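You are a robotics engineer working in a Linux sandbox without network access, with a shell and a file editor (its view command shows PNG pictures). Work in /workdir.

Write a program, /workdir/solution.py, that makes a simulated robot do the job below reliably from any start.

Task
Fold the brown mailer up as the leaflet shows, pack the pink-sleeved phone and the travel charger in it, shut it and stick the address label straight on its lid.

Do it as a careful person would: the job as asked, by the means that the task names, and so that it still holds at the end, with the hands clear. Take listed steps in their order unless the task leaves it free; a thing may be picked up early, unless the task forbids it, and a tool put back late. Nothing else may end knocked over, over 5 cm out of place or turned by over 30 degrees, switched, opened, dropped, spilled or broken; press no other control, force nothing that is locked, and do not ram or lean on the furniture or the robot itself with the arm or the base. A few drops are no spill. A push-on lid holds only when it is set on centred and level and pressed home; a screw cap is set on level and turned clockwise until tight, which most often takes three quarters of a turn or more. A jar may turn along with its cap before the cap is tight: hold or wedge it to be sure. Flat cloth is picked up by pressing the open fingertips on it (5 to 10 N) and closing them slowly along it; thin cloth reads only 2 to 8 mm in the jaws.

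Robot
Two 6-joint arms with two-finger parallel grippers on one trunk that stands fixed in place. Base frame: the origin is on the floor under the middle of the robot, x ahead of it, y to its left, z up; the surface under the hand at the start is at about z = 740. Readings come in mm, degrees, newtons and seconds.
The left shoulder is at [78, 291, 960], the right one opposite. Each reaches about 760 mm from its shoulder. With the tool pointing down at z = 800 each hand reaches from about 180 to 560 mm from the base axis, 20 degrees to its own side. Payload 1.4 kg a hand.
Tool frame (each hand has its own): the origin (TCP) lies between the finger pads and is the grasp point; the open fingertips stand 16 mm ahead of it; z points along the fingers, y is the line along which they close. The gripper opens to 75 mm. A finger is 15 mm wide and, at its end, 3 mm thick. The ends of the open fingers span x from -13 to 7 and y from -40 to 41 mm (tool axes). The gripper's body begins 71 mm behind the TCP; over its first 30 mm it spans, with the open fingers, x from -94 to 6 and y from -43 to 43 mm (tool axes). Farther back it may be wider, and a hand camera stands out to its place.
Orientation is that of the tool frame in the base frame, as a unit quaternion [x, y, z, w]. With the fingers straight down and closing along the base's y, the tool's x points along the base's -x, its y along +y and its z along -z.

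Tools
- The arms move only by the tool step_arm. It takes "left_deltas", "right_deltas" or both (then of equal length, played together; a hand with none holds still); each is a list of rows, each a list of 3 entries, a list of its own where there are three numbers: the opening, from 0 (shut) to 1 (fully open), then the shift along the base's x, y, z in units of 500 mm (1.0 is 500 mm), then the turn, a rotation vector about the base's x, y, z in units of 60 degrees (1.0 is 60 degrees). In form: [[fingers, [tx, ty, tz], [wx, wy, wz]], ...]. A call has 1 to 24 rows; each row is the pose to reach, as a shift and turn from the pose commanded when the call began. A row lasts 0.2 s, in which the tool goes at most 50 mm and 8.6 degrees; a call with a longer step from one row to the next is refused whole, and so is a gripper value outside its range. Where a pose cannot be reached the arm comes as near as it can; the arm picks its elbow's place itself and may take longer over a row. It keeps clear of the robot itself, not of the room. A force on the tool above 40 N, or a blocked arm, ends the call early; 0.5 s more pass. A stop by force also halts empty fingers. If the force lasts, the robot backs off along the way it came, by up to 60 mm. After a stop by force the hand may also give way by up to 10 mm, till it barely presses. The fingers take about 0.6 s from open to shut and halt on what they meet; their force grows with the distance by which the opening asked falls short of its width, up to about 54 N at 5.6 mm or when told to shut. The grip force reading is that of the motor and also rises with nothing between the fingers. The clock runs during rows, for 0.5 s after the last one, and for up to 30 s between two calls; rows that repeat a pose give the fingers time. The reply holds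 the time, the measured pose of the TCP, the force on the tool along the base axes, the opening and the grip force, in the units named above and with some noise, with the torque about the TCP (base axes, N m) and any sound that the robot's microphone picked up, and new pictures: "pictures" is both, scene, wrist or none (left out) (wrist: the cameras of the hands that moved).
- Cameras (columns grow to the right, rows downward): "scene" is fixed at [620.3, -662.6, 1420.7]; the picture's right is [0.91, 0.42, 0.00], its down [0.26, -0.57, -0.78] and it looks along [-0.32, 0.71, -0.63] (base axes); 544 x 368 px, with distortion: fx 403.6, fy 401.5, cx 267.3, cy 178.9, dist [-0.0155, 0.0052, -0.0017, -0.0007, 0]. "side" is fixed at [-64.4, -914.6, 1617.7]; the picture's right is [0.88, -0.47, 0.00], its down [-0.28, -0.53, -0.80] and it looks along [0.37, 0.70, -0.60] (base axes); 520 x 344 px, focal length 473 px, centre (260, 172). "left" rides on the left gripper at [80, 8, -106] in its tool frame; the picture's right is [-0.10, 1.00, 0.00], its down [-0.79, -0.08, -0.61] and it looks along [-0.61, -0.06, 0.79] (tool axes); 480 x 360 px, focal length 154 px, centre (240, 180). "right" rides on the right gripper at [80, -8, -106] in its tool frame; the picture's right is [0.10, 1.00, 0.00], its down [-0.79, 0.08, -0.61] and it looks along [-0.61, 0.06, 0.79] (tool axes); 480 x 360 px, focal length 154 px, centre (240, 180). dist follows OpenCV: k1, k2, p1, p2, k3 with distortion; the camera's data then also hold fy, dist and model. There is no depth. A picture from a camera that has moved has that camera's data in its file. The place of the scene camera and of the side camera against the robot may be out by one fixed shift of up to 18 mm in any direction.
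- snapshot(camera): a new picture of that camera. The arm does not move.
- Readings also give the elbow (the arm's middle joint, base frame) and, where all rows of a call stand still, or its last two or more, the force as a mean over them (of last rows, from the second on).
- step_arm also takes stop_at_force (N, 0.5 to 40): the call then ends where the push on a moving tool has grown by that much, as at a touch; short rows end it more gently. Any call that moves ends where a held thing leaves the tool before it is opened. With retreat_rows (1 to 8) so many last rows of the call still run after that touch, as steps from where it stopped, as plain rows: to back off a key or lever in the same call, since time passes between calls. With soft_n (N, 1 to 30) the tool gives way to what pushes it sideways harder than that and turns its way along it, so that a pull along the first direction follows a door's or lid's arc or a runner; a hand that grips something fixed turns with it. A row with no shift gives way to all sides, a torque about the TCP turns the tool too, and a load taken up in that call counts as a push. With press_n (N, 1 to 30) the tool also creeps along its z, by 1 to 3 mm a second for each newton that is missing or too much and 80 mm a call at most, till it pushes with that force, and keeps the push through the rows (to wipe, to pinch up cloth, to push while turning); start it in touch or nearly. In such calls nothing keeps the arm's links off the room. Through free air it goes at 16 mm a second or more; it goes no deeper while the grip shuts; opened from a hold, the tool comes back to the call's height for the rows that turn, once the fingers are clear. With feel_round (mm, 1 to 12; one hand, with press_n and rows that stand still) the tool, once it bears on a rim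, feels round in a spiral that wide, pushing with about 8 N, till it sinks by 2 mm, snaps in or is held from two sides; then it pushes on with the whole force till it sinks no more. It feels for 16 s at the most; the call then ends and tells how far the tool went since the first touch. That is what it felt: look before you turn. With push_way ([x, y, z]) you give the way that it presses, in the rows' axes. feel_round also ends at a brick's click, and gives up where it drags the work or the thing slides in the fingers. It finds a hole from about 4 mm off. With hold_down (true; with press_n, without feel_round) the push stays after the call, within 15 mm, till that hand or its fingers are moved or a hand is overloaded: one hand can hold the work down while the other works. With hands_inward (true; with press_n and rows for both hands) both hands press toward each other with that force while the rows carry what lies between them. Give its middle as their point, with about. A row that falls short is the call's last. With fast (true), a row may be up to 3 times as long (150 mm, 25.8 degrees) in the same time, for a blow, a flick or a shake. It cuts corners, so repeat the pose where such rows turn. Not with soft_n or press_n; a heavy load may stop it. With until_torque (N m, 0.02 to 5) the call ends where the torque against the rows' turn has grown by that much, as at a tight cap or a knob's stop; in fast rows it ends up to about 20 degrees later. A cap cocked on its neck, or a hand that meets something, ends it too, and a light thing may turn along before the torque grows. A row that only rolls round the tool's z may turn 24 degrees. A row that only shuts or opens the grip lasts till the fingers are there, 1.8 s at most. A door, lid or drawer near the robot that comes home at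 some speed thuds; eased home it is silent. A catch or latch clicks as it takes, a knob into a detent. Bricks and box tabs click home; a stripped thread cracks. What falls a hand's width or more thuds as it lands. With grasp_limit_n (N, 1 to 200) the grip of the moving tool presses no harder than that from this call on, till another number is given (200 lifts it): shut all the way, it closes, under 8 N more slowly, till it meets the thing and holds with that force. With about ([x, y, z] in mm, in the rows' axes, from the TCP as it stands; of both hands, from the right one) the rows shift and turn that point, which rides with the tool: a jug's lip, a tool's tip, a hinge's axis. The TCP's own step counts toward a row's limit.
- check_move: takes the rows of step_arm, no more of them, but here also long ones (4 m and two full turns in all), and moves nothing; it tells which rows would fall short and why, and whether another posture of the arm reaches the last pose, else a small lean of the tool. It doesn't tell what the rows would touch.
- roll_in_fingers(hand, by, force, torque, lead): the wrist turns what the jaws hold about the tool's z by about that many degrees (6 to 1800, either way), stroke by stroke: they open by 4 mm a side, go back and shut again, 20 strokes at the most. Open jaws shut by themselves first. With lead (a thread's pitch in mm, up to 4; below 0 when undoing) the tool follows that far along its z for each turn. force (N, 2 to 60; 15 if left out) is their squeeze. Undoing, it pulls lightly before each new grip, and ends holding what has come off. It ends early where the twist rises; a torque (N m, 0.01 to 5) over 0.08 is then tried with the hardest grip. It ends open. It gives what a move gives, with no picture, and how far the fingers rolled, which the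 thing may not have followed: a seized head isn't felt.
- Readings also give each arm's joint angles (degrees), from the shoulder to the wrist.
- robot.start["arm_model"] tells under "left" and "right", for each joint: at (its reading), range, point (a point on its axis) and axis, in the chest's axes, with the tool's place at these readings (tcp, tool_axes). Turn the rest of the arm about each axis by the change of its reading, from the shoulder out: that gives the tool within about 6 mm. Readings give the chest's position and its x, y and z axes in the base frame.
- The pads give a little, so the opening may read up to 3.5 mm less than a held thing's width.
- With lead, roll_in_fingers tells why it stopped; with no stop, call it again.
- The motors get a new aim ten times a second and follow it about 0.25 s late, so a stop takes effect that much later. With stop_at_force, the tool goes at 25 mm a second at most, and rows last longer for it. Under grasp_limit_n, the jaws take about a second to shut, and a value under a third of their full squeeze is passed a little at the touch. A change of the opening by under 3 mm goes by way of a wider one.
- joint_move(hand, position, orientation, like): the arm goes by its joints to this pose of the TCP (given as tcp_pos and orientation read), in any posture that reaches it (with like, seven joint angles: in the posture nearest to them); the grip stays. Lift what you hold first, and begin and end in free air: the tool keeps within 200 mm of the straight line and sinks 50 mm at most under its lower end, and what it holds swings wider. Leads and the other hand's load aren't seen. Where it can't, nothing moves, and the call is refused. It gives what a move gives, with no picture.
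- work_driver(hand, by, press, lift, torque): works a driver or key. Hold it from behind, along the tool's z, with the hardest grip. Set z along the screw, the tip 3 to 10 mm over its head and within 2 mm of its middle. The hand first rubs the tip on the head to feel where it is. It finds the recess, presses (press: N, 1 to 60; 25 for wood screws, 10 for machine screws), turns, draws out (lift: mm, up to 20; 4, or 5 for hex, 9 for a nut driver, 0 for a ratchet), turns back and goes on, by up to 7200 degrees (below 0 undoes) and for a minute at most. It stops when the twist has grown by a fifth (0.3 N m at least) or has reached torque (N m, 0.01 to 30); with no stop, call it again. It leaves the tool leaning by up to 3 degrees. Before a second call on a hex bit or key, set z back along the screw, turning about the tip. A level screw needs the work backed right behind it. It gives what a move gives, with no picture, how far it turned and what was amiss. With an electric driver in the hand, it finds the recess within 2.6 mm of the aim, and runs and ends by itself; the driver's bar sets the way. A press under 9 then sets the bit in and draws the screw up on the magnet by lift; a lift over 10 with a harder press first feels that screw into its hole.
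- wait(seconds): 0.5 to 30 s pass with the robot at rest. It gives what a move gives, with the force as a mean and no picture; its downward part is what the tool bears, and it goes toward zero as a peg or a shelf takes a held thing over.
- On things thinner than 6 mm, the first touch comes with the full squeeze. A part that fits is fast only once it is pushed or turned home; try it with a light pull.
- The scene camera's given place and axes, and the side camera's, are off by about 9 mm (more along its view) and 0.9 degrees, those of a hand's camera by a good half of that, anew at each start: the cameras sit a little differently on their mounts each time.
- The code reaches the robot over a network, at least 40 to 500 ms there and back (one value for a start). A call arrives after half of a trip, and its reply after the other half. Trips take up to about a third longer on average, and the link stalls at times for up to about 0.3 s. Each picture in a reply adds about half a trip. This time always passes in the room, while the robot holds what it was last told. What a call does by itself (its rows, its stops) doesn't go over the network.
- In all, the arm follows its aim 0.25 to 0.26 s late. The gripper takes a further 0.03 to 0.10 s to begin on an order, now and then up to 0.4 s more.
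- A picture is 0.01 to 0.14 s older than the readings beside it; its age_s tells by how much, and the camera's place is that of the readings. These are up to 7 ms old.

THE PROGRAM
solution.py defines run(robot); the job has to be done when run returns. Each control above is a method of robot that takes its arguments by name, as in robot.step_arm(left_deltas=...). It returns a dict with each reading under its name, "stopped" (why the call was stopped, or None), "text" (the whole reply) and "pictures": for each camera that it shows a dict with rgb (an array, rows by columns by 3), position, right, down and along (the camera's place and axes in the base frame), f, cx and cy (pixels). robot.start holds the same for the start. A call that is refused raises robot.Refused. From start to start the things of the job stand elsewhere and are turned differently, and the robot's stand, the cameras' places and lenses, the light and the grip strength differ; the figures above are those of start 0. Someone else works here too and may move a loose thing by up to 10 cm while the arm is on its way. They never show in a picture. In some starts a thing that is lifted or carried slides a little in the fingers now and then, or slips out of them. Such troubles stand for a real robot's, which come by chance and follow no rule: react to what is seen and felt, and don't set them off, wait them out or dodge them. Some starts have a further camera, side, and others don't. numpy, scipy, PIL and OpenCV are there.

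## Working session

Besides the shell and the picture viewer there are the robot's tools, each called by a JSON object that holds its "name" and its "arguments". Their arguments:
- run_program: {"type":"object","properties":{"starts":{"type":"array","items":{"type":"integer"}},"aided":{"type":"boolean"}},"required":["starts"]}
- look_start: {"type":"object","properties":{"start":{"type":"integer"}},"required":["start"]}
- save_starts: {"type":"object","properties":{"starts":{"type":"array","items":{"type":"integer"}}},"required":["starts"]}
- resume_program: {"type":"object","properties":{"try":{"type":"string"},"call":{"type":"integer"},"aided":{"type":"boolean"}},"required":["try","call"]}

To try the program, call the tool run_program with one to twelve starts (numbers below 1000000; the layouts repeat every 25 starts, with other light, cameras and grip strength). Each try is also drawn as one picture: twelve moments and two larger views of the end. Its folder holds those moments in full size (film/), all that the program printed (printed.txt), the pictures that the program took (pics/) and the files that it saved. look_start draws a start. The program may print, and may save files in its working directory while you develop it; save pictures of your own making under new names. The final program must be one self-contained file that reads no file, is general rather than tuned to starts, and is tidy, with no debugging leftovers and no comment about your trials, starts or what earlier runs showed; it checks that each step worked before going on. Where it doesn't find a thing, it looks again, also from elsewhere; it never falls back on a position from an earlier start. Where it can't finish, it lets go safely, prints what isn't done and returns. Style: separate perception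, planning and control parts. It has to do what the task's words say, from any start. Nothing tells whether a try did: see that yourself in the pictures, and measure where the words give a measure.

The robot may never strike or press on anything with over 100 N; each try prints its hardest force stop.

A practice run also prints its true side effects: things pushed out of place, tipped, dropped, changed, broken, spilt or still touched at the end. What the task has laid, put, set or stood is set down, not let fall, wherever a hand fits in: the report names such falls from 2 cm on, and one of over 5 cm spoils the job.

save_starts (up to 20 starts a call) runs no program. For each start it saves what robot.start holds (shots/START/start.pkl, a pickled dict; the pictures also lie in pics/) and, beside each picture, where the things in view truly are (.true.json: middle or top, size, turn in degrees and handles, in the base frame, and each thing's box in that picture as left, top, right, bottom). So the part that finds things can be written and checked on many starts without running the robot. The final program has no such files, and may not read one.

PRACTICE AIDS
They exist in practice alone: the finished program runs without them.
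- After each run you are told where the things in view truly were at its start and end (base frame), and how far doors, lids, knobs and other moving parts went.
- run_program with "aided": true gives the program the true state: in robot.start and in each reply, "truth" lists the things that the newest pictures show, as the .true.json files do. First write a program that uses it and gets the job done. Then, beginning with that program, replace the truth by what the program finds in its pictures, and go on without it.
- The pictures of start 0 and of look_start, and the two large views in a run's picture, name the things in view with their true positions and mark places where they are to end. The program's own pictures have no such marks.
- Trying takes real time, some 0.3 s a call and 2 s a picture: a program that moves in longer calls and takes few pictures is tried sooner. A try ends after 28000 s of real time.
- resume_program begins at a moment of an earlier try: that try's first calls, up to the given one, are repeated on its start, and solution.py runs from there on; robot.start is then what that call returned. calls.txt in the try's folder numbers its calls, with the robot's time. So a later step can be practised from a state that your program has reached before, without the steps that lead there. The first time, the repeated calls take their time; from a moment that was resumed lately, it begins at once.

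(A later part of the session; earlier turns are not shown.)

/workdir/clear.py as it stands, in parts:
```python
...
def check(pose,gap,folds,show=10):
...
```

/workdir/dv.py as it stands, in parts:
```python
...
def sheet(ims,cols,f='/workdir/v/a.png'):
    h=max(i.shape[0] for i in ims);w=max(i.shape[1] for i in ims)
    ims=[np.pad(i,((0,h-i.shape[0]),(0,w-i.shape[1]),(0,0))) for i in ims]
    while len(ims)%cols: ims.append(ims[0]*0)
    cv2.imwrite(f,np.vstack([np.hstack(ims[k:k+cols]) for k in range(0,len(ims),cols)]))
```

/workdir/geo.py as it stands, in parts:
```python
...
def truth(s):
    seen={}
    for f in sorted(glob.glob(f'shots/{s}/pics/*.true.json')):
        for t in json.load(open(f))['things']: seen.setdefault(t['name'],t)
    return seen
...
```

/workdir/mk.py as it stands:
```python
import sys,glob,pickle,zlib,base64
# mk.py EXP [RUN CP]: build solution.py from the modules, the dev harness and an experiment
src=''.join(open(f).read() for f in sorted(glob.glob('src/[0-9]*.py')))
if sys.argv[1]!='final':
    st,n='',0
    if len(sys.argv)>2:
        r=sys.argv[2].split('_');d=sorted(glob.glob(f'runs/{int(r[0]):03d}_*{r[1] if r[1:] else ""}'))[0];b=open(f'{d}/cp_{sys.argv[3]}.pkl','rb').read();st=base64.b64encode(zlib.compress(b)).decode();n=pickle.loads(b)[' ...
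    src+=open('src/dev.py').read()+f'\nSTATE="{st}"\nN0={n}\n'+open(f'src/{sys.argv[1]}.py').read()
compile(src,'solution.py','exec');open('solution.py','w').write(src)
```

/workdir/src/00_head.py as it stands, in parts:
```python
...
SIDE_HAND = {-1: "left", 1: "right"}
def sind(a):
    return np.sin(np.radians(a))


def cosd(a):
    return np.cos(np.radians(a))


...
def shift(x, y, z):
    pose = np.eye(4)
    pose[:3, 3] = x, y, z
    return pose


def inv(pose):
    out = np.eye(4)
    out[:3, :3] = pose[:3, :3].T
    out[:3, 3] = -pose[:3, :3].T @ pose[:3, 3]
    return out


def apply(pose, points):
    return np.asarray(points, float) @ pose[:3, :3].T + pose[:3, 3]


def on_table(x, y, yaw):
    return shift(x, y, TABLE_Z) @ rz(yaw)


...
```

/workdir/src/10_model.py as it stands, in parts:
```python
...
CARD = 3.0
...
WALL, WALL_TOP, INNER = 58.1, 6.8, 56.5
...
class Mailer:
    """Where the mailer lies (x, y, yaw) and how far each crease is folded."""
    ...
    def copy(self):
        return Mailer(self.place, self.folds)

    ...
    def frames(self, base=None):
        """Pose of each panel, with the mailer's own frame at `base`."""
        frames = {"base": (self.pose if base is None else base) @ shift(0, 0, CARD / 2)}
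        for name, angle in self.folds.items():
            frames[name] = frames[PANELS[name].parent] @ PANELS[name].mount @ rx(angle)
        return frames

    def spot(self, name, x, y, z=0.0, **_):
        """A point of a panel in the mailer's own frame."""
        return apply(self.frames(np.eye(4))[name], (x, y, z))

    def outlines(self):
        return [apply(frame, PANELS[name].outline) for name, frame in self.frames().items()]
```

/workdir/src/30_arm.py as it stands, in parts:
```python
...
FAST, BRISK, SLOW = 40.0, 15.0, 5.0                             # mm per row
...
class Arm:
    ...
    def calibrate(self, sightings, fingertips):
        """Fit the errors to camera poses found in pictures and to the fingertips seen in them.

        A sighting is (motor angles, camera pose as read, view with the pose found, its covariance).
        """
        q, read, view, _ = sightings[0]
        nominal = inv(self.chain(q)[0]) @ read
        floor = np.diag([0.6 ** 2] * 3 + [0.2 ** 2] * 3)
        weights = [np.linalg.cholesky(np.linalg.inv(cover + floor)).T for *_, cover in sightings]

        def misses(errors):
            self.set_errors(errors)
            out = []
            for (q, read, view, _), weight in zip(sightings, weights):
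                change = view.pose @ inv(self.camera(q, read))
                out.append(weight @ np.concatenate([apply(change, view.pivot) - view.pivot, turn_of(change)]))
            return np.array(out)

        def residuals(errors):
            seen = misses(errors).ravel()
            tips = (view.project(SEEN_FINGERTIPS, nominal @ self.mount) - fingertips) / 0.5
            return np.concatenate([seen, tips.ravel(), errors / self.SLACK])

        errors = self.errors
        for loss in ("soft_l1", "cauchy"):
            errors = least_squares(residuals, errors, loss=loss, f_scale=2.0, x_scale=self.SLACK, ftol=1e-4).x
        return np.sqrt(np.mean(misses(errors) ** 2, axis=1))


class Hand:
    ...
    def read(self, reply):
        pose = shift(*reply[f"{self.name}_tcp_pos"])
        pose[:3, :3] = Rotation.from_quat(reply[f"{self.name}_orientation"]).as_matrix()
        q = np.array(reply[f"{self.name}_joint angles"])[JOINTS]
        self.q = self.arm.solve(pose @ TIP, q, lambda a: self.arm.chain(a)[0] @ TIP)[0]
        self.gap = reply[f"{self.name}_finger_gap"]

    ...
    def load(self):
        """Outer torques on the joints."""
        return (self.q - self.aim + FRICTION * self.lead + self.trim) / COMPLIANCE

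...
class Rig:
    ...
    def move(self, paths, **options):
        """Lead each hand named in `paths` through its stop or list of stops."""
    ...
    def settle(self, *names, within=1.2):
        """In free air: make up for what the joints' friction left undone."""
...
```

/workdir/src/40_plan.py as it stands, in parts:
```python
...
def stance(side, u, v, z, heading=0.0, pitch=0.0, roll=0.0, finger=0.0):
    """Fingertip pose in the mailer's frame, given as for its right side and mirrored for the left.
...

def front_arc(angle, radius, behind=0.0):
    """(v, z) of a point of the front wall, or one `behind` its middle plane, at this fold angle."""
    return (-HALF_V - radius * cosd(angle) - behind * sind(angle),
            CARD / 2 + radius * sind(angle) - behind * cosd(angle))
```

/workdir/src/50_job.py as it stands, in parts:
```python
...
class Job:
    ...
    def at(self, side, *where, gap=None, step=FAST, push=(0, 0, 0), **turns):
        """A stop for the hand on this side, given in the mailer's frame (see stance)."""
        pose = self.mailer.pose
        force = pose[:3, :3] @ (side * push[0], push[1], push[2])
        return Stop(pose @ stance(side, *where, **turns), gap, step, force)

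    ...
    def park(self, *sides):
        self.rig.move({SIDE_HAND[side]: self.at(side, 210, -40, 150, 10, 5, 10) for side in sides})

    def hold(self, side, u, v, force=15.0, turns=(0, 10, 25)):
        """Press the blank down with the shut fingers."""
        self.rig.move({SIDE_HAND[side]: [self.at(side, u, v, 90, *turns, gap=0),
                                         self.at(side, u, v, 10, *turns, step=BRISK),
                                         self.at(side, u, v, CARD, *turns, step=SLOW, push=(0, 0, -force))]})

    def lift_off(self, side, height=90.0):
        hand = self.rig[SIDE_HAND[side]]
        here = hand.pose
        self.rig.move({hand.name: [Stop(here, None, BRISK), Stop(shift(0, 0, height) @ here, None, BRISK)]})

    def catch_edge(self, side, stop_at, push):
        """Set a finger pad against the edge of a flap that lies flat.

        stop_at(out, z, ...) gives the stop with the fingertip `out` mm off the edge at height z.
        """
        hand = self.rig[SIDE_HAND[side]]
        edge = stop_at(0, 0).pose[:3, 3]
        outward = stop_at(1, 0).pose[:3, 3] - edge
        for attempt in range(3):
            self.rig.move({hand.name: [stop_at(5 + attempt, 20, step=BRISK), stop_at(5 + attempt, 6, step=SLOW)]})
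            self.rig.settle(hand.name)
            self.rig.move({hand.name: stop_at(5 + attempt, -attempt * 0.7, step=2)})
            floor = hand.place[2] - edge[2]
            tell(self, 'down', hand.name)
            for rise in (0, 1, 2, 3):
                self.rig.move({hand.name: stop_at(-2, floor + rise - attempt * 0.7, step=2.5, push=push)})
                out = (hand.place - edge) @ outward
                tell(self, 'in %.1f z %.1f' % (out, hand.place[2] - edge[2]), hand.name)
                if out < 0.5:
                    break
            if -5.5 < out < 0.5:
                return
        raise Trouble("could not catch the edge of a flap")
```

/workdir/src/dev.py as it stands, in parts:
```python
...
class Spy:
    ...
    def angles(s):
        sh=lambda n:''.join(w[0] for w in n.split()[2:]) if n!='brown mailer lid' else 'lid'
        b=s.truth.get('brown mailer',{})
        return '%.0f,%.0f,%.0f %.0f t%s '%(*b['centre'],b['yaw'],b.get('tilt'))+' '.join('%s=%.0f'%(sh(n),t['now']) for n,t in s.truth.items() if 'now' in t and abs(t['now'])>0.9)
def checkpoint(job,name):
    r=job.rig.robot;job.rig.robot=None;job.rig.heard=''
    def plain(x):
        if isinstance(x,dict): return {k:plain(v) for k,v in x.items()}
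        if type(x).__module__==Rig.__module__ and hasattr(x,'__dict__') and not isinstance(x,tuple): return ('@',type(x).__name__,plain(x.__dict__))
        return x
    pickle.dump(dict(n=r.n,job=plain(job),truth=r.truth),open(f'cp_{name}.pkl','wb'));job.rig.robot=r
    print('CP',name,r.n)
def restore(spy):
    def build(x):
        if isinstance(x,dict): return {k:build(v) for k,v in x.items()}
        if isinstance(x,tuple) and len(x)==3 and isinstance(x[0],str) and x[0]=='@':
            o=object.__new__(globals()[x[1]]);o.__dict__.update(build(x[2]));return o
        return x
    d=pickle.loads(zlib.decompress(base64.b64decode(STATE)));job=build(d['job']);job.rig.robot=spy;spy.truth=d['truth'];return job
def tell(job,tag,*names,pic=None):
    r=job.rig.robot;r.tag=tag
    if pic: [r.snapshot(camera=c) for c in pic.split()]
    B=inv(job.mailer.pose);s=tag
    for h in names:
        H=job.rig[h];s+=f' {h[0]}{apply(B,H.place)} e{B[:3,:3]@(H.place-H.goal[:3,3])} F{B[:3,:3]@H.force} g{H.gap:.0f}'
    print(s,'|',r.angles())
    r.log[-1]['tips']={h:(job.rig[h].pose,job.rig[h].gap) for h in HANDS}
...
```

{"name": "resume_program", "arguments": {"try": "014_start2", "call": 33, "aided": true}}

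```text
start 2: the program ran to its end; ended at 191 s after 73 calls; force stops 0; side effects: post box is still touched; picture: runs/024_start2/film.png
truly, at the start (base frame, mm): brown mailer middle [395.0, -31.0, 741.0], turned -90.0 degrees; pink-sleeved phone middle [289.0, 353.0, 748.0], turned 93.0 degrees; brown mailer inside top [399.0, -31.0, 743.0], turned -90.0 degrees; travel charger middle [466.0, 368.0, 749.0], turned -29.0 degrees; address label middle [326.0, -352.0, 815.0], turned -87.0 degrees; brown mailer front wall middle [310.0, -31.0, 741.0], turned to 0.0 degrees (shut 90.0, open 0.0); brown mailer right front ear middle [311.0, -151.0, 741.0], turned to -0.0 degrees (shut 90.0, open 0.0); brown mailer right outer wall middle [396.0, -159.0, 741.0], turned to -0.0 degrees (shut 90.0, open 0.0); brown mailer right wall top middle [396.0, -191.0, 741.0], turned to 0.0 degrees (shut 90.0, open 0.0); brown mailer left front ear middle [311.0, 88.0, 741.0], turned to -0.0 degrees (shut 90.0, open 0.0); brown mailer right inner wall middle [396.0, -223.0, 741.0], turned to 0.0 degrees (shut 90.0, open 0.0); brown mailer back wall middle [481.0, -31.0, 741.0], turned to -0.0 degrees (shut 90.0, open 0.0); brown mailer left inner wall middle [395.0, 161.0, 741.0], turned to 0.0 degrees (shut 90.0, open 0.0); brown mailer right back ear middle [480.0, -151.0, 741.0], turned to 0.0 degrees (shut 90.0, open 0.0); brown mailer left wall top middle [395.0, 129.0, 741.0], turned to 0.0 degrees (shut 90.0, open 0.0); brown mailer left outer wall middle [395.0, 96.0, 741.0], turned to -0.0 degrees (shut 90.0, open 0.0)
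truly, at the end (base frame, mm): brown mailer middle [395.0, -31.0, 741.0], turned -90.0 degrees; pink-sleeved phone middle [289.0, 353.0, 748.0], turned 93.0 degrees; brown mailer inside top [399.0, -31.0, 743.0], turned -90.0 degrees; travel charger middle [466.0, 368.0, 749.0], turned -29.0 degrees; address label middle [326.0, -352.0, 815.0], turned -87.0 degrees; brown mailer left front ear middle [311.0, 88.0, 742.0], turned to -0.0 degrees (shut 90.0, open 0.0); brown mailer back wall middle [481.0, -31.0, 741.0], turned to 0.0 degrees (shut 90.0, open 0.0); brown mailer left wall top middle [394.0, 129.0, 742.0], turned to -0.0 degrees (shut 90.0, open 0.0); brown mailer left outer wall middle [395.0, 96.0, 742.0], turned to 0.0 degrees (shut 90.0, open 0.0); brown mailer left inner wall middle [394.0, 160.0, 742.0], turned to -0.0 degrees (shut 90.0, open 0.0); brown mailer front wall middle [310.0, -32.0, 742.0], turned to 0.0 degrees (shut 90.0, open 0.0); brown mailer right outer wall middle [396.0, -159.0, 742.0], turned to 0.0 degrees (shut 90.0, open 0.0); brown mailer right back ear middle [480.0, -151.0, 742.0], turned to 0.0 degrees (shut 90.0, open 0.0); brown mailer right wall top middle [396.0, -191.0, 742.0], turned to -0.0 degrees (shut 90.0, open 0.0); brown mailer right front ear middle [312.0, -152.0, 742.0], turned to 0.0 degrees (shut 90.0, open 0.0); brown mailer lid middle [565.0, -30.0, 742.0], turned to -0.0 degrees (shut 90.0, open 0.0)
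truly, parts that move: brown mailer front wall turns from 90 (shut) to 0 (open) degrees: 0 at the start, 0 to 0.1 on the way, 0 at the end; brown mailer right front ear turns from 90 (shut) to 0 (open) degrees: -0 at the start, -0 to -0 on the way, 0 at the end; brown mailer right outer wall turns from 90 (shut) to 0 (open) degrees: -0 at the start, -0 to -0 on the way, 0 at the end; brown mailer right wall top turns from 90 (shut) to 0 (open) degrees: 0 at the start, 0 to 0 on the way, -0 at the end; brown mailer left front ear turns from 90 (shut) to 0 (open) degrees: -0 at the start, -0 to 10.7 on the way, -0 at the end; brown mailer right inner wall turns from 90 (shut) to 0 (open) degrees: 0 at the start, 0 to 0 on the way, -0 at the end; brown mailer back wall turns from 90 (shut) to 0 (open) degrees: -0 at the start, -0 to -0 on the way, 0 at the end; brown mailer left inner wall turns from 90 (shut) to 0 (open) degrees: 0 at the start, 0 to 0 on the way, -0 at the end
(8, 0) floor[155.5 -0.6 e0.0 F0.0 -3.1] in[148.0 -0.4 e-0.0 F5.3 -1.2] up[148.2 1.3 e1.8 F5.5 0.1][148.0 5.0 e5.1 F5.7 -0.5][147.7 8.3 e8.6 F5.7 -0.4] less[147.2 9.6 e9.7 F3.8 -1.2][146.7 9.1 e9.2 F2.7 -0.7][146.5 9.1 e9.0 F1.9 -0.7][143.4 9.0 e0.0 F0.6 -0.8]
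(55, 0) floor[153.7 2.7 e0.0 F1.2 -4.6] in[145.4 2.0 e0.1 F5.6 -2.4] up[145.5 2.5 e0.7 F4.9 -0.3][145.5 5.0 e3.2 F5.3 -0.2][145.3 7.0 e5.3 F4.8 0.3] less[144.9 8.4 e6.6 F2.9 0.4][145.0 8.9 e6.8 F2.4 0.0][144.9 9.1 e6.7 F1.4 0.3][145.5 9.3 e0.2 F1.5 -0.2]
(65, 0) floor[153.1 2.9 e0.2 F0.0 -3.6] in[144.5 2.5 e0.2 F3.3 -1.4] up[144.9 3.5 e1.1 F4.0 -0.2][144.8 6.1 e3.8 F3.5 0.1][144.5 9.5 e7.2 F4.1 0.4] less[144.1 10.2 e7.9 F1.5 0.6][144.3 10.0 e7.8 F1.0 0.5][144.5 10.4 e-0.0 F0.7 0.5][144.9 10.5 e0.0 F0.8 0.2]
(30, 0) floor[156.6 0.8 e0.0 F0.7 -3.1] in[146.3 0.6 e0.0 F6.0 -2.7] up[146.9 2.2 e1.6 F5.9 -0.9][130.3 12.0 e0.9 F1.5 0.4][124.2 20.3 e0.9 F1.2 -1.0] less[129.8 17.3 e0.9 F0.2 -0.3][133.9 14.8 e0.9 F0.1 -0.1][136.5 13.6 e0.9 F-0.2 0.9][139.9 12.7 e0.9 F0.6 -0.7]
(12, 8) floor[156.9 -0.2 e0.9 F0.4 -2.3] in[147.8 -0.1 e0.4 F5.6 -1.2] up[148.4 2.1 e2.7 F5.7 -0.2][147.9 4.8 e5.2 F5.9 -0.3][147.7 7.5 e8.1 F5.7 -0.1] less[147.1 8.1 e8.5 F3.9 -0.4][146.8 8.3 e8.5 F2.9 -0.2][146.6 8.3 e8.4 F2.1 -0.2][146.6 8.1 e8.0 F1.3 -0.3]
calls 106 real 109
```

```bash
cd /workdir
cat > src/x9.py <<'E'
def experiment(job,r):
    G=job.rig;h='left'
    job.hold(1,-10,35,25,(0,0,35))
    B=inv(job.mailer.pose);gap=70
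    def st():
        p=apply(B@G[h].pose,(0,-gap/2,0));q=apply(B@G[h].pose,(0,gap/2,0));p=p if p[1]<q[1] else q;f=B[:3,:3]@G[h].force
        return '[%.1f %.1f e%.1f F%.1f %.1f]'%(-p[1],p[2],58*sind(r.truth['brown mailer front wall']['now']),f[1],f[2])
    def P(a,rad,tan): return (0,rad*cosd(a)+tan*sind(a),-rad*sind(a)+tan*cosd(a))
    for lean,F in ((5,4.5),(5,6),(5,8),(5,11),(10,8),(3,14)):
        def A(v,z,**k): return job.at(-1,50,v,z,90,0,-lean,finger=-gap/2,gap=gap,**k)
        try:
            G.move({h:[A(-121,30),A(-121,5,step=SLOW)]});G.settle(h);r.snapshot(camera=h)
            G.move({h:[A(-121,-.5,step=2),A(-114,-.5,step=2.5,push=(0,3,-1)),A(-114,-.5,step=4,push=(0,F,-1))]});s=f'{lean,F} in{st()} up'
            for a in (3,6,9):
                G.move({h:A(*front_arc(a,57.6,2),step=1.5,push=P(a,F,a*.3))});s+=st()
            G.move({h:A(-114,1,step=2.5,push=(0,3,0))})
            print(s,r.angles())
            G.move({h:[A(-124,2,step=SLOW),A(-124,30)]})
        except Trouble as e: print(e)
E
python3 mk.py x9 14 cal
```

```text
resume 014_start2 33
```

{"name": "resume_program", "arguments": {"try": "014_start2", "call": 33, "aided": true}}

```text
start 2: the program ran to its end; ended at 151 s after 45 calls; force stops 0; side effects: post box is still touched; post box front is still touched; picture: runs/025_start2/film.png
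truly, at the start (base frame, mm): brown mailer middle [395.0, -31.0, 741.0], turned -90.0 degrees; pink-sleeved phone middle [289.0, 353.0, 748.0], turned 93.0 degrees; brown mailer inside top [399.0, -31.0, 743.0], turned -90.0 degrees; travel charger middle [466.0, 368.0, 749.0], turned -29.0 degrees; address label middle [326.0, -352.0, 815.0], turned -87.0 degrees; brown mailer front wall middle [310.0, -31.0, 741.0], turned to 0.0 degrees (shut 90.0, open 0.0); brown mailer right front ear middle [311.0, -151.0, 741.0], turned to -0.0 degrees (shut 90.0, open 0.0); brown mailer right outer wall middle [396.0, -159.0, 741.0], turned to -0.0 degrees (shut 90.0, open 0.0); brown mailer right wall top middle [396.0, -191.0, 741.0], turned to 0.0 degrees (shut 90.0, open 0.0); brown mailer left front ear middle [311.0, 88.0, 741.0], turned to -0.0 degrees (shut 90.0, open 0.0); brown mailer right inner wall middle [396.0, -223.0, 741.0], turned to 0.0 degrees (shut 90.0, open 0.0); brown mailer back wall middle [481.0, -31.0, 741.0], turned to -0.0 degrees (shut 90.0, open 0.0); brown mailer left inner wall middle [395.0, 161.0, 741.0], turned to 0.0 degrees (shut 90.0, open 0.0); brown mailer right back ear middle [480.0, -151.0, 741.0], turned to 0.0 degrees (shut 90.0, open 0.0); brown mailer left wall top middle [395.0, 129.0, 741.0], turned to 0.0 degrees (shut 90.0, open 0.0); brown mailer left outer wall middle [395.0, 96.0, 741.0], turned to -0.0 degrees (shut 90.0, open 0.0)
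truly, at the end (base frame, mm): brown mailer middle [396.0, -31.0, 741.0], turned -90.0 degrees; pink-sleeved phone middle [289.0, 353.0, 748.0], turned 93.0 degrees; brown mailer inside top [400.0, -31.0, 743.0], turned -90.0 degrees; travel charger middle [466.0, 368.0, 749.0], turned -29.0 degrees; address label middle [326.0, -352.0, 815.0], turned -87.0 degrees; brown mailer front wall middle [311.0, -31.0, 742.0], turned to 1.9 degrees (shut 90.0, open 0.0); brown mailer back wall middle [482.0, -31.0, 742.0], turned to 0.2 degrees (shut 90.0, open 0.0); brown mailer left front ear middle [312.0, 89.0, 742.0], turned to -0.0 degrees (shut 90.0, open 0.0); brown mailer left outer wall middle [397.0, 97.0, 742.0], turned to 0.0 degrees (shut 90.0, open 0.0); brown mailer right back ear middle [480.0, -151.0, 742.0], turned to 0.0 degrees (shut 90.0, open 0.0); brown mailer right outer wall middle [396.0, -158.0, 742.0], turned to 0.0 degrees (shut 90.0, open 0.0); brown mailer left back ear middle [481.0, 89.0, 742.0], turned to 0.0 degrees (shut 90.0, open 0.0); brown mailer lid middle [566.0, -31.0, 742.0], turned to -0.0 degrees (shut 90.0, open 0.0); brown mailer left wall top middle [397.0, 129.0, 742.0], turned to -0.0 degrees (shut 90.0, open 0.0); brown mailer right front ear middle [312.0, -150.0, 742.0], turned to -0.0 degrees (shut 90.0, open 0.0); brown mailer left inner wall middle [397.0, 161.0, 742.0], turned to -0.0 degrees (shut 90.0, open 0.0)
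truly, parts that move: brown mailer front wall turns from 90 (shut) to 0 (open) degrees: 0 at the start, 0 to 14.2 on the way, 1.9 at the end; brown mailer right front ear turns from 90 (shut) to 0 (open) degrees: -0 at the start, -0 to -0 on the way, -0 at the end; brown mailer right outer wall turns from 90 (shut) to 0 (open) degrees: -0 at the start, -0 to -0 on the way, 0 at the end; brown mailer right wall top turns from 90 (shut) to 0 (open) degrees: 0 at the start, 0 to 0 on the way, -0 at the end; brown mailer left front ear turns from 90 (shut) to 0 (open) degrees: -0 at the start, -0 to -0 on the way, -0 at the end; brown mailer right inner wall turns from 90 (shut) to 0 (open) degrees: 0 at the start, 0 to 0 on the way, 0 at the end; brown mailer back wall turns from 90 (shut) to 0 (open) degrees: -0 at the start, -0 to 0.2 on the way, 0.2 at the end; brown mailer left inner wall turns from 90 (shut) to 0 (open) degrees: 0 at the start, 0 to 0 on the way, -0 at the end
(5, 4.5) in[113.9 -0.9 e-0.0 F4.5 -1.2] up[113.6 3.0 e3.4 F4.5 0.9][113.9 5.5 e6.3 F4.9 1.3][81.4 15.2 e-0.0 F0.6 1.2] 395,-31,741 -90 t0 
(5, 6) in[114.2 -0.4 e-0.0 F6.1 -1.4] up[114.5 2.5 e2.7 F6.2 0.8][114.2 6.2 e6.6 F6.3 1.4][114.0 7.9 e8.6 F6.4 2.1] 396,-31,741 -90 t0 fw=1
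(5, 8) in[114.9 -0.5 e1.1 F8.2 -1.2] up[114.6 1.0 e2.7 F8.1 0.9][114.5 5.0 e6.5 F8.0 1.4][113.8 6.7 e8.5 F8.1 2.3] 396,-31,741 -90 t0 fw=1
  #71 step_arm left hand out of reach, approached as far as the arm can: row 6 (row 6: the arm would meet the other arm; short by 3.0 mm and 0.0 degrees)
a hand fell short of its goal
  #77 step_arm left hand out of reach, approached as far as the arm can: row 15 (row 15: the arm would meet the other arm; short by 4.0 mm and 1.0 degrees)
a hand fell short of its goal
  #78 step_arm left hand out of reach, approached as far as the arm can: row 1 (row 1: the arm would meet the other arm; short by 13.0 mm and 3.0 degrees)
a hand fell short of its goal
calls 78 real 81
```

```bash
cd /workdir
cat geo.py | head -40; python3 - <<'E'
exec(open('geo.py').read())
import inspect
E
```

```text
import numpy as np, cv2, pickle, json, glob
def ray(c,u,v):
    x=(u-c['cx'])/c['f']; y=(v-c['cy'])/c.get('fy',c['f'])
    d=np.array(c['right'])*x+np.array(c['down'])*y+np.array(c['along'])
    return d/np.linalg.norm(d)
def hit(c,u,v,z):
    d=ray(c,u,v);p=np.array(c['position']);return p+d*(z-p[2])/d[2]
def proj(c,P):
    P=np.asarray(P,float)-np.array(c['position'])
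    z=P@np.array(c['along']);x=P@np.array(c['right'])/z;y=P@np.array(c['down'])/z
    if 'dist' in c:
        k1,k2,p1,p2,k3=c['dist'];r2=x*x+y*y;g=1+k1*r2+k2*r2*r2+k3*r2**3
        x,y=x*g+2*p1*x*y+p2*(r2+2*x*x),y*g+p1*(r2+2*y*y)+2*p2*x*y
    return np.stack([c['cx']+c['f']*x,c['cy']+c.get('fy',c['f'])*y],-1)
def load(s): return pickle.load(open(f'shots/{s}/start.pkl','rb'))
def truth(s):
    seen={}
    for f in sorted(glob.glob(f'shots/{s}/pics/*.true.json')):
        for t in json.load(open(f))['things']: seen.setdefault(t['name'],t)
    return seen
def top(c,x0=100,x1=1100,y0=-700,y1=700,res=1.5,z=741):
    xs=np.arange(x1,x0,-res);ys=np.arange(y1,y0,-res)
    X,Y=np.meshgrid(xs,ys,indexing='ij')
    uv=proj(c,np.stack([X,Y,X*0+z],-1)).astype(np.float32)
    return cv2.remap(c['rgb'],uv[...,0],uv[...,1],cv2.INTER_CUBIC)
```

```bash
cd /workdir && cat > lay.py <<'E'
exec(open('dv.py').read());import geo
ims=[];res=3.4
for s in range(25):
    st=geo.load(s);T=geo.truth(s);pic=st['pictures'];c=pic['side'] if 'side' in pic else pic['scene']
    I=geo.top(pic['scene'],130,900,-600,600,res)[...,::-1].copy();I=(255*(I/255.)**.75).astype(np.uint8)
    P=lambda p:np.int32(np.c_[(600-p[:,1])/res,(900-p[:,0])/res])
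    for n,col in (('brown mailer',0),('pink-sleeved phone',(255,0,255)),('travel charger',(255,255,255)),('address label',(0,255,255))):
        if n not in T: continue
        t=T[n]
        if col==0:
            for ol in Mailer((*t['centre'][:2],t['yaw'])).outlines(): cv2.polylines(I,[P(ol)],True,(255,100,0))
        else:
            a,b=np.array(t['size'][:2])/2;cv2.polylines(I,[P(apply(on_table(*t['centre'][:2],t['yaw']),[(a,b,0),(a,-b,0),(-a,-b,0),(-a,b,0)]))],True,col)
    cv2.drawMarker(I,tuple(P(np.array([[400.,0]]))[0].tolist()),(0,0,255),0,10)
    cv2.putText(I,str(s),(3,14),0,.5,(0,255,255));ims.append(I)
sheet(ims,5)
E
python3 lay.py
```

```text
(no output)
```

View /workdir/v/a.png

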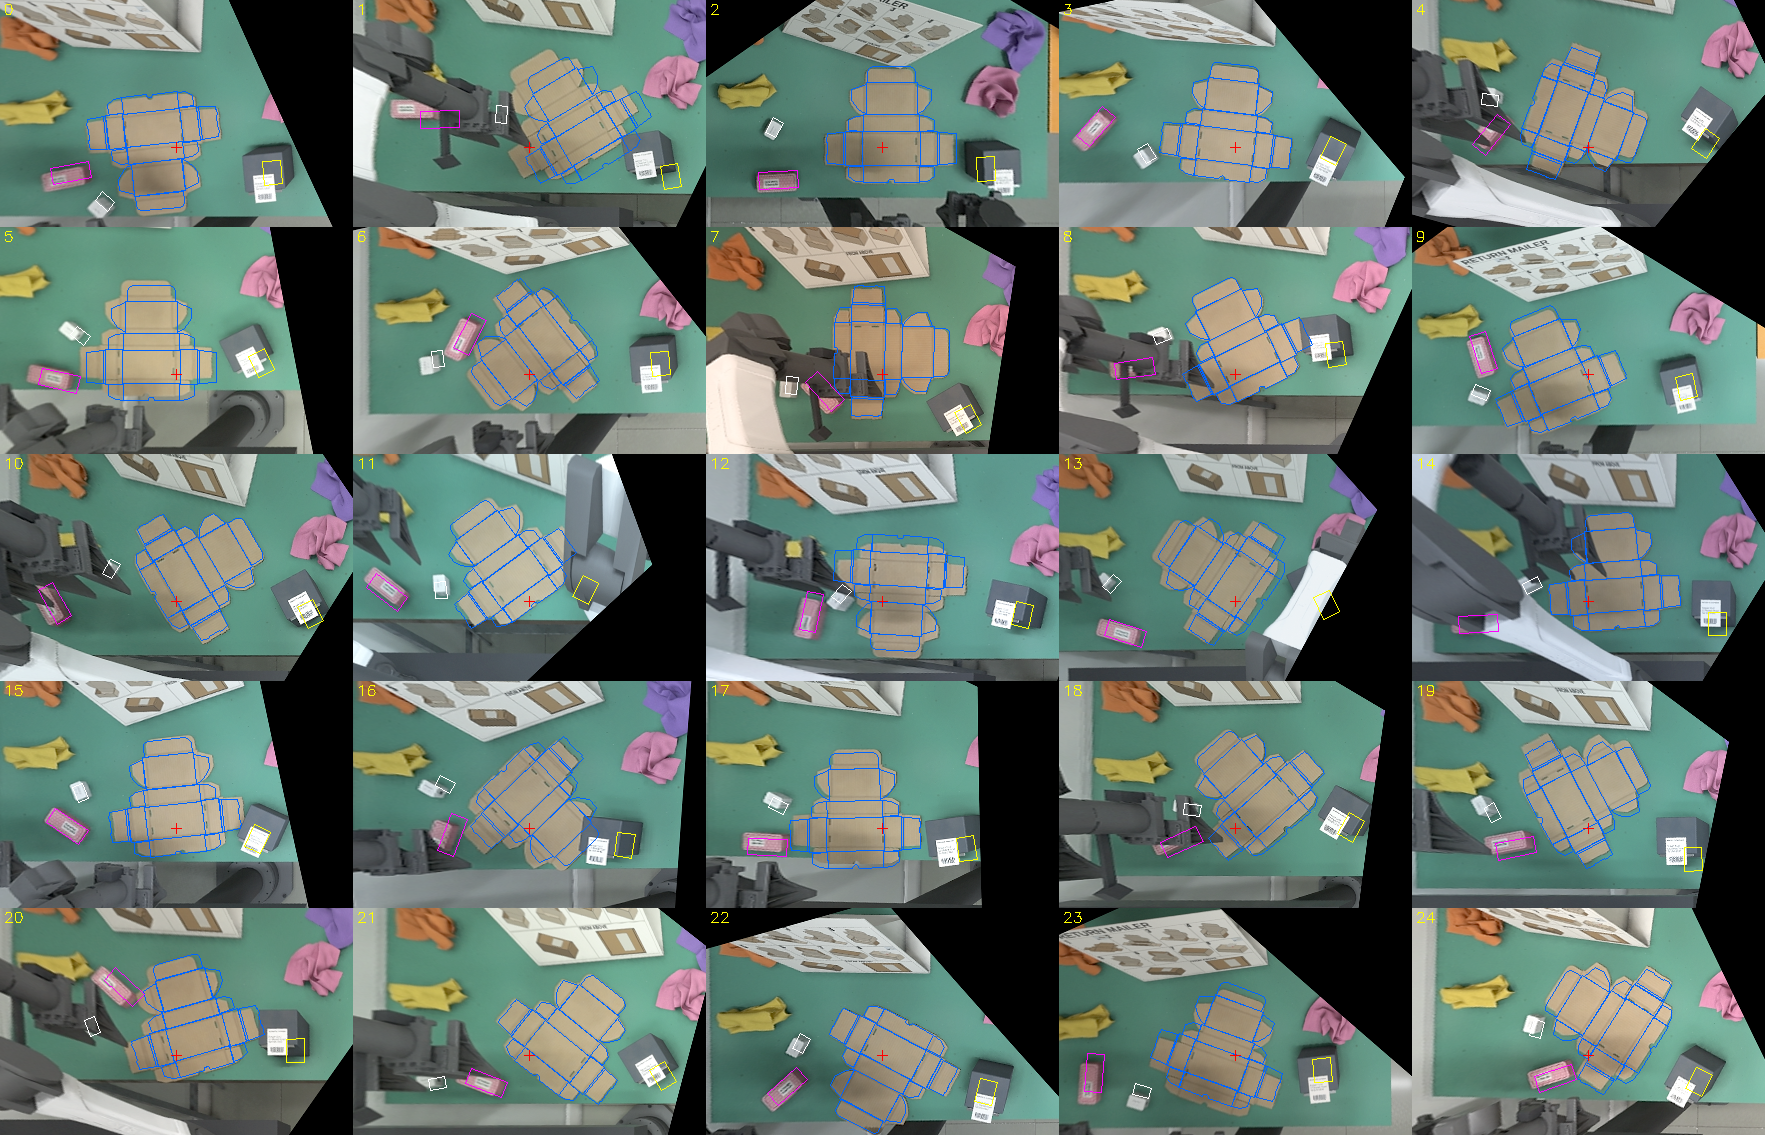

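```bash
cd /workdir && python3 - <<'E'
s=open('src/10_model.py').read()
a=s.index('    def spot(');b=s.index('    def outlines(')
open('src/10_model.py','w').write(s[:a]+s[b:])
s=open('src/40_plan.py').read()
s=s[:s.index('def front_arc')]+'''class Swing:
    """A spot on a panel's outer face (right side of the mailer) as one crease is folded."""

    def __init__(self, panel, x, y, crease, folds=None):
        self.panel, self.spot, self.crease, self.folds = panel, shift(x, y, -CARD / 2), crease, folds or {}

    def frame(self, angle):
        """The spot's frame: y points away from the panel's crease, z the way that it folds."""
        return Mailer((0, 0, 0), {**self.folds, self.crease: angle}).frames(np.eye(4))[self.panel] @ self.spot

    def point(self, angle, out=0.0, behind=0.0):
        return apply(self.frame(angle), (0, out, -behind))

    def force(self, angle, inward, onward):
        return self.frame(angle)[:3, :3] @ (0, -inward, onward)


def sweep(start, end, step=10.0):
    return np.linspace(start, end, int(np.ceil(abs(end - start) / step)) + 1)
'''
open('src/40_plan.py','w').write(s)
s=open('src/50_job.py').read()
s=s[:s.index('    def catch_edge')]+'''    def scoop(self, side, edge, angle, push, lift, turns, gap=0.0, finger=0.0):
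        """Lift a flat flap by pressing a finger against its edge; it stays part of the way up."""
        hand = self.rig[SIDE_HAND[side]]
        thick = 0.0 if gap else 3.0

        def stop(fold, out, rise=0.0, **more):
            return self.at(side, *edge.point(fold, out + thick, -rise), *turns, gap=gap, finger=finger, **more)

        self.rig.move({hand.name: [stop(0, 6, 50), stop(0, 6, 6, step=BRISK)]})
        self.rig.settle(hand.name)
        self.rig.move({hand.name: [stop(0, 6, -0.5, step=2),
                                   stop(0, -0.5, -0.5, step=2.5, push=edge.force(0, 3, -1)),
                                   stop(0, -0.5, -0.5, step=4, push=edge.force(0, push, -1))]})
        tell(self, 'edge', hand.name)
        arc = [stop(a, -0.5, -0.5, step=2 if a < 12 else SLOW, push=edge.force(a, push, lift * min(a / 8, 1)))
               for a in [2, 5, 8, *sweep(12, angle, 6)]]
        self.rig.move({hand.name: arc})
        tell(self, 'lifted', hand.name)
        rest = 0.56 * (angle - 8)
        self.rig.move({hand.name: [stop(a, -0.5, -0.5, step=BRISK, push=edge.force(a, push, lift * (a - rest) / (angle - rest)))
                                   for a in sweep(angle, rest)] + [stop(rest, 0, step=BRISK), stop(rest, 15, step=BRISK)]})

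    def push_round(self, side, spot, start, end, force, turns, back_to):
        """Push a raised flap on round its crease with the shut fingers, then let it spring back."""
        name = SIDE_HAND[side]

        def stop(fold, behind, push=0.0, step=10):
            return self.at(side, *spot.point(fold, 0, behind), *turns, gap=0, step=step, push=spot.force(fold, 0, push))

        for a in sweep(start, end, 40)[1:]:
            self.rig.move({name: [stop(b, 2, force * min(1, (b - start) / 50)) for b in sweep(max(start, a - 40), a)][1:]})
            tell(self, 'round %.0f' % a, name)
        self.rig.move({name: [stop(a, 4, step=BRISK) for a in sweep(end, back_to)]})
'''
open('src/50_job.py','w').write(s)
E
cat > src/x10.py <<'E'
def experiment(job,r):
    G=job.rig;h='left'
    job.hold(1,30,-10,25,(90,30,-15));tell(job,'hold','right',pic='left')
    job.scoop(-1,Swing(('wing',1),-66,48,'back'),105,4,1.2,(0,15,10));tell(job,'rest',h,pic=h)
    job.lift_off(1);job.hold(1,178,0,25,(0,10,10))
    W=Swing(('wing',1),-66,30,'back');T=(0,10,40)
    G.move({h:[job.at(-1,*W.point(50,45,20),*T),job.at(-1,*W.point(50,0,20),*T,step=BRISK)]});tell(job,'behind',h,pic=h)
    job.push_round(-1,W,45,171,1.2,T,80)
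    G.move({h:job.at(-1,*W.point(80,50,10),*T)});tell(job,'rest',h,pic=h)
    job.park(-1);job.lift_off(1);checkpoint(job,'back')
    job.hold(1,35,20,25,(90,35,-10));tell(job,'hold','right',pic='left')
    job.scoop(-1,Swing('front',-70,WALL,'front'),50,7.5,2.5,(90,0,-5),70,-35);tell(job,'rest',h,pic=h)
    W=Swing('front',-72,46,'front');T=(90,30,-25)
    G.move({h:[job.at(-1,72,-130,30,*T,gap=0),job.at(-1,72,-118,10,*T,step=BRISK)]})
    job.push_round(-1,W,10,168,3.2,T,75);job.lift_off(-1);tell(job,'rest',h,pic=h)
    checkpoint(job,'front')
E
python3 - <<'E'
exec(open('/workdir/clear.py').read())
W=Swing(('wing',1),-66,48,'back');print(W.point(0),W.point(90),Swing('front',-70,WALL,'front').point(0))
for a in (0,30,60,90,105): print(a,check(stance(1,*W.point(a,3),0,15,10),0,{'back':a}),'|',check(stance(1,30,-10,3,90,30,-15),0,{'back':a}))
W=Swing(('wing',1),-66,30,'back')
for a in (55,90,130,168): print(a,check(stance(1,*W.point(a,0,2),0,10,40),0,{'back':a}),'|',check(stance(1,178,0,3,0,10,10),0,{'back':a}))
W=Swing('front',-72,46,'front')
for a in (24,60,90,130,168): print(a,check(stance(1,*W.point(a,0,2),90,30,-25),0,{'back':90,'front':a}),'|',check(stance(1,35,20,3,90,35,-10),0,{'back':90,'front':a}))
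E
python3 mk.py x10 14 cal
```

```text
[135.  180.6   0. ] [135.   58.  125.6] [  70.  -114.6    0. ]
0 tip-1/table:-2 tip+1/table:-1 tip+1/wing+1:0 tip-1/wing+1:3 f+1/wing+1:6 f-1/wing+1:7 | tip+1/base:0 tip-1/base:0 f+1/base:5 f-1/base:6
30 tip+1/wing+1:0 f+1/wing+1:3 tip-1/wing+1:3 f-1/wing+1:5 | tip+1/base:0 tip-1/base:0 f+1/base:5 f-1/base:6
60 tip+1/wing+1:0 f+1/wing+1:1 tip-1/wing+1:3 f-1/wing+1:5 | tip+1/base:0 tip-1/base:0 f+1/base:5 f-1/base:6
90 tip+1/wing+1:0 f+1/wing+1:1 tip-1/wing+1:3 f-1/wing+1:5 | tip+1/base:0 tip-1/base:0 f+1/base:5 f-1/base:6
105 tip+1/wing+1:0 f+1/wing+1:1 tip-1/wing+1:3 f-1/wing+1:5 | tip+1/base:0 tip-1/base:0 f+1/base:5 f-1/base:6 body/lid:9
55 f+1/wing+1:0 f-1/wing+1:0 tip+1/wing+1:0 tip-1/wing+1:0 | tip+1/inner+1:0 tip-1/inner+1:0 f-1/inner+1:8 f+1/inner+1:9
90 f+1/wing+1:0 f-1/wing+1:0 tip+1/wing+1:0 tip-1/wing+1:0 | tip+1/inner+1:0 tip-1/inner+1:0 f-1/inner+1:8 f+1/inner+1:9
130 tip+1/wing+1:0 tip-1/wing+1:0 f-1/wing+1:1 f+1/wing+1:2 | tip+1/inner+1:0 tip-1/inner+1:0 f-1/inner+1:8 f+1/inner+1:9
168 tip-1/wing+1:0 tip+1/wing+1:1 f-1/wing+1:5 f+1/wing+1:8 | tip+1/inner+1:0 tip-1/inner+1:0 f-1/inner+1:8 f+1/inner+1:9
24 f+1/front:0 f-1/front:0 tip+1/front:0 tip-1/front:0 | tip+1/base:0 tip-1/base:0 f+1/base:5 body/lid:6 body/wing+1:6 f-1/base:6 body/back:9
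60 f-1/front:0 tip+1/front:0 tip-1/front:0 f+1/front:0 | tip+1/base:0 tip-1/base:0 f+1/base:5 body/lid:6 body/wing+1:6 f-1/base:6 body/back:9
90 tip-1/front:0 tip+1/front:2 f-1/front:2 f+1/front:6 | tip+1/base:0 tip-1/base:0 f+1/base:5 body/lid:6 body/wing+1:6 f-1/base:6 body/back:9
130 tip-1/front:0 tip+1/front:1 f-1/front:7 f+1/front:9 | tip+1/base:0 tip-1/base:0 f+1/front:4 f+1/base:5 body/lid:6 body/wing+1:6 f-1/base:6
168 tip+1/front:0 tip-1/front:0 f+1/front:8 tip+1/base:8 f-1/front:9 tip-1/base:9 | tip+1/base:0 tip-1/base:0 f+1/base:5 body/lid:6 body/wing+1:6 f-1/base:6 body/back:9
resume 014_start2 33
```

{"name": "resume_program", "arguments": {"try": "014_start2", "call": 33, "aided": true}}

```text
start 2: the program ran to its end; ended at 70 s after 3 calls; force stops 0; side effects: post box is still touched; picture: runs/026_start2/film.png
truly, at the start (base frame, mm): brown mailer middle [395.0, -31.0, 741.0], turned -90.0 degrees; pink-sleeved phone middle [289.0, 353.0, 748.0], turned 93.0 degrees; brown mailer inside top [399.0, -31.0, 743.0], turned -90.0 degrees; travel charger middle [466.0, 368.0, 749.0], turned -29.0 degrees; address label middle [326.0, -352.0, 815.0], turned -87.0 degrees; brown mailer front wall middle [310.0, -31.0, 741.0], turned to 0.0 degrees (shut 90.0, open 0.0); brown mailer right front ear middle [311.0, -151.0, 741.0], turned to -0.0 degrees (shut 90.0, open 0.0); brown mailer right outer wall middle [396.0, -159.0, 741.0], turned to -0.0 degrees (shut 90.0, open 0.0); brown mailer right wall top middle [396.0, -191.0, 741.0], turned to 0.0 degrees (shut 90.0, open 0.0); brown mailer left front ear middle [311.0, 88.0, 741.0], turned to -0.0 degrees (shut 90.0, open 0.0); brown mailer right inner wall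 middle [396.0, -223.0, 741.0], turned to 0.0 degrees (shut 90.0, open 0.0); brown mailer back wall middle [481.0, -31.0, 741.0], turned to -0.0 degrees (shut 90.0, open 0.0); brown mailer left inner wall middle [395.0, 161.0, 741.0], turned to 0.0 degrees (shut 90.0, open 0.0); brown mailer right back ear middle [480.0, -151.0, 741.0], turned to 0.0 degrees (shut 90.0, open 0.0); brown mailer left wall top middle [395.0, 129.0, 741.0], turned to 0.0 degrees (shut 90.0, open 0.0); brown mailer left outer wall middle [395.0, 96.0, 741.0], turned to -0.0 degrees (shut 90.0, open 0.0)
truly, at the end (base frame, mm): brown mailer middle [395.0, -31.0, 741.0], turned -90.0 degrees; pink-sleeved phone middle [289.0, 353.0, 748.0], turned 93.0 degrees; brown mailer inside top [399.0, -31.0, 743.0], turned -90.0 degrees; travel charger middle [466.0, 368.0, 749.0], turned -29.0 degrees; address label middle [326.0, -352.0, 815.0], turned -87.0 degrees; brown mailer front wall middle [310.0, -31.0, 741.0], turned to 0.0 degrees (shut 90.0, open 0.0); brown mailer right outer wall middle [396.0, -159.0, 741.0], turned to 0.0 degrees (shut 90.0, open 0.0); brown mailer right front ear middle [311.0, -151.0, 741.0], turned to 0.0 degrees (shut 90.0, open 0.0); brown mailer back wall middle [481.0, -31.0, 741.0], turned to 0.0 degrees (shut 90.0, open 0.0); brown mailer right wall top middle [396.0, -191.0, 742.0], turned to -0.0 degrees (shut 90.0, open 0.0); brown mailer right back ear middle [480.0, -151.0, 741.0], turned to 0.0 degrees (shut 90.0, open 0.0); brown mailer right inner wall middle [396.0, -223.0, 742.0], turned to -0.0 degrees (shut 90.0, open 0.0); brown mailer left outer wall middle [395.0, 96.0, 741.0], turned to 0.0 degrees (shut 90.0, open 0.0); brown mailer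 left front ear middle [311.0, 88.0, 742.0], turned to 0.0 degrees (shut 90.0, open 0.0); brown mailer left inner wall middle [395.0, 161.0, 742.0], turned to -0.0 degrees (shut 90.0, open 0.0); brown mailer left wall top middle [395.0, 129.0, 742.0], turned to -0.0 degrees (shut 90.0, open 0.0)
truly, parts that move: brown mailer front wall turns from 90 (shut) to 0 (open) degrees: 0 at the start, 0 to 0 on the way, 0 at the end; brown mailer right front ear turns from 90 (shut) to 0 (open) degrees: -0 at the start, -0 to -0 on the way, 0 at the end; brown mailer right outer wall turns from 90 (shut) to 0 (open) degrees: -0 at the start, -0 to -0 on the way, 0 at the end; brown mailer right wall top turns from 90 (shut) to 0 (open) degrees: 0 at the start, 0 to 0 on the way, -0 at the end; brown mailer left front ear turns from 90 (shut) to 0 (open) degrees: -0 at the start, -0 to -0 on the way, 0 at the end; brown mailer right inner wall turns from 90 (shut) to 0 (open) degrees: 0 at the start, 0 to 0 on the way, -0 at the end; brown mailer back wall turns from 90 (shut) to 0 (open) degrees: -0 at the start, -0 to -0 on the way, 0 at the end; brown mailer left inner wall turns from 90 (shut) to 0 (open) degrees: 0 at the start, 0 to 0 on the way, -0 at the end
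hold r[ 33.4 -14.8   1.4] e[ 3.4 -4.8 -1.6] F[ -0.4   0.4 -26.1] g0 | 395,-31,741 -90 t0 
 (most recent call last):
  File "solution.py", line 837, in run
    try: experiment(restore(spy) if STATE else Job(spy),spy)
         ~~~~~~~~~~^^^^^^^^^^^^^^^^^^^^^^^^^^^^^^^^^^^^^^^^^
  File "solution.py", line 846, in experiment
    job.hold(1,30,-10,25,(90,30,-15));tell(job,'hold','right',pic='left')
                                      ~~~~^^^^^^^^^^^^^^^^^^^^^^^^^^^^^^^
  File "solution.py", line 834, in tell
    r.log[-1]['tips']={h:(job.rig[h].pose,job.rig[h].gap) for h in HANDS}
                          ^^^^^^^^^^^^^^^
  File "solution.py", line 546, in pose
    return self.arm.tip(self.q, self.load)
                                ^^^^^^^^^
  File "solution.py", line 542, in load
    return (self.q - self.aim + FRICTION * self.lead + self.trim) / COMPLIANCE
                                                       ^^^^^^^^^
AttributeError: 'Hand' object has no attribute 'trim'

calls 36 real 8
```

```bash
cd /workdir && sed -i "s/job=build(d\['job'\]);/job=build(d['job']);[h.__dict__.setdefault('trim',np.zeros(6)) for h in job.rig.hands.values()];/" src/dev.py && python3 mk.py x10 14 cal
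```

```text
resume 014_start2 33
```

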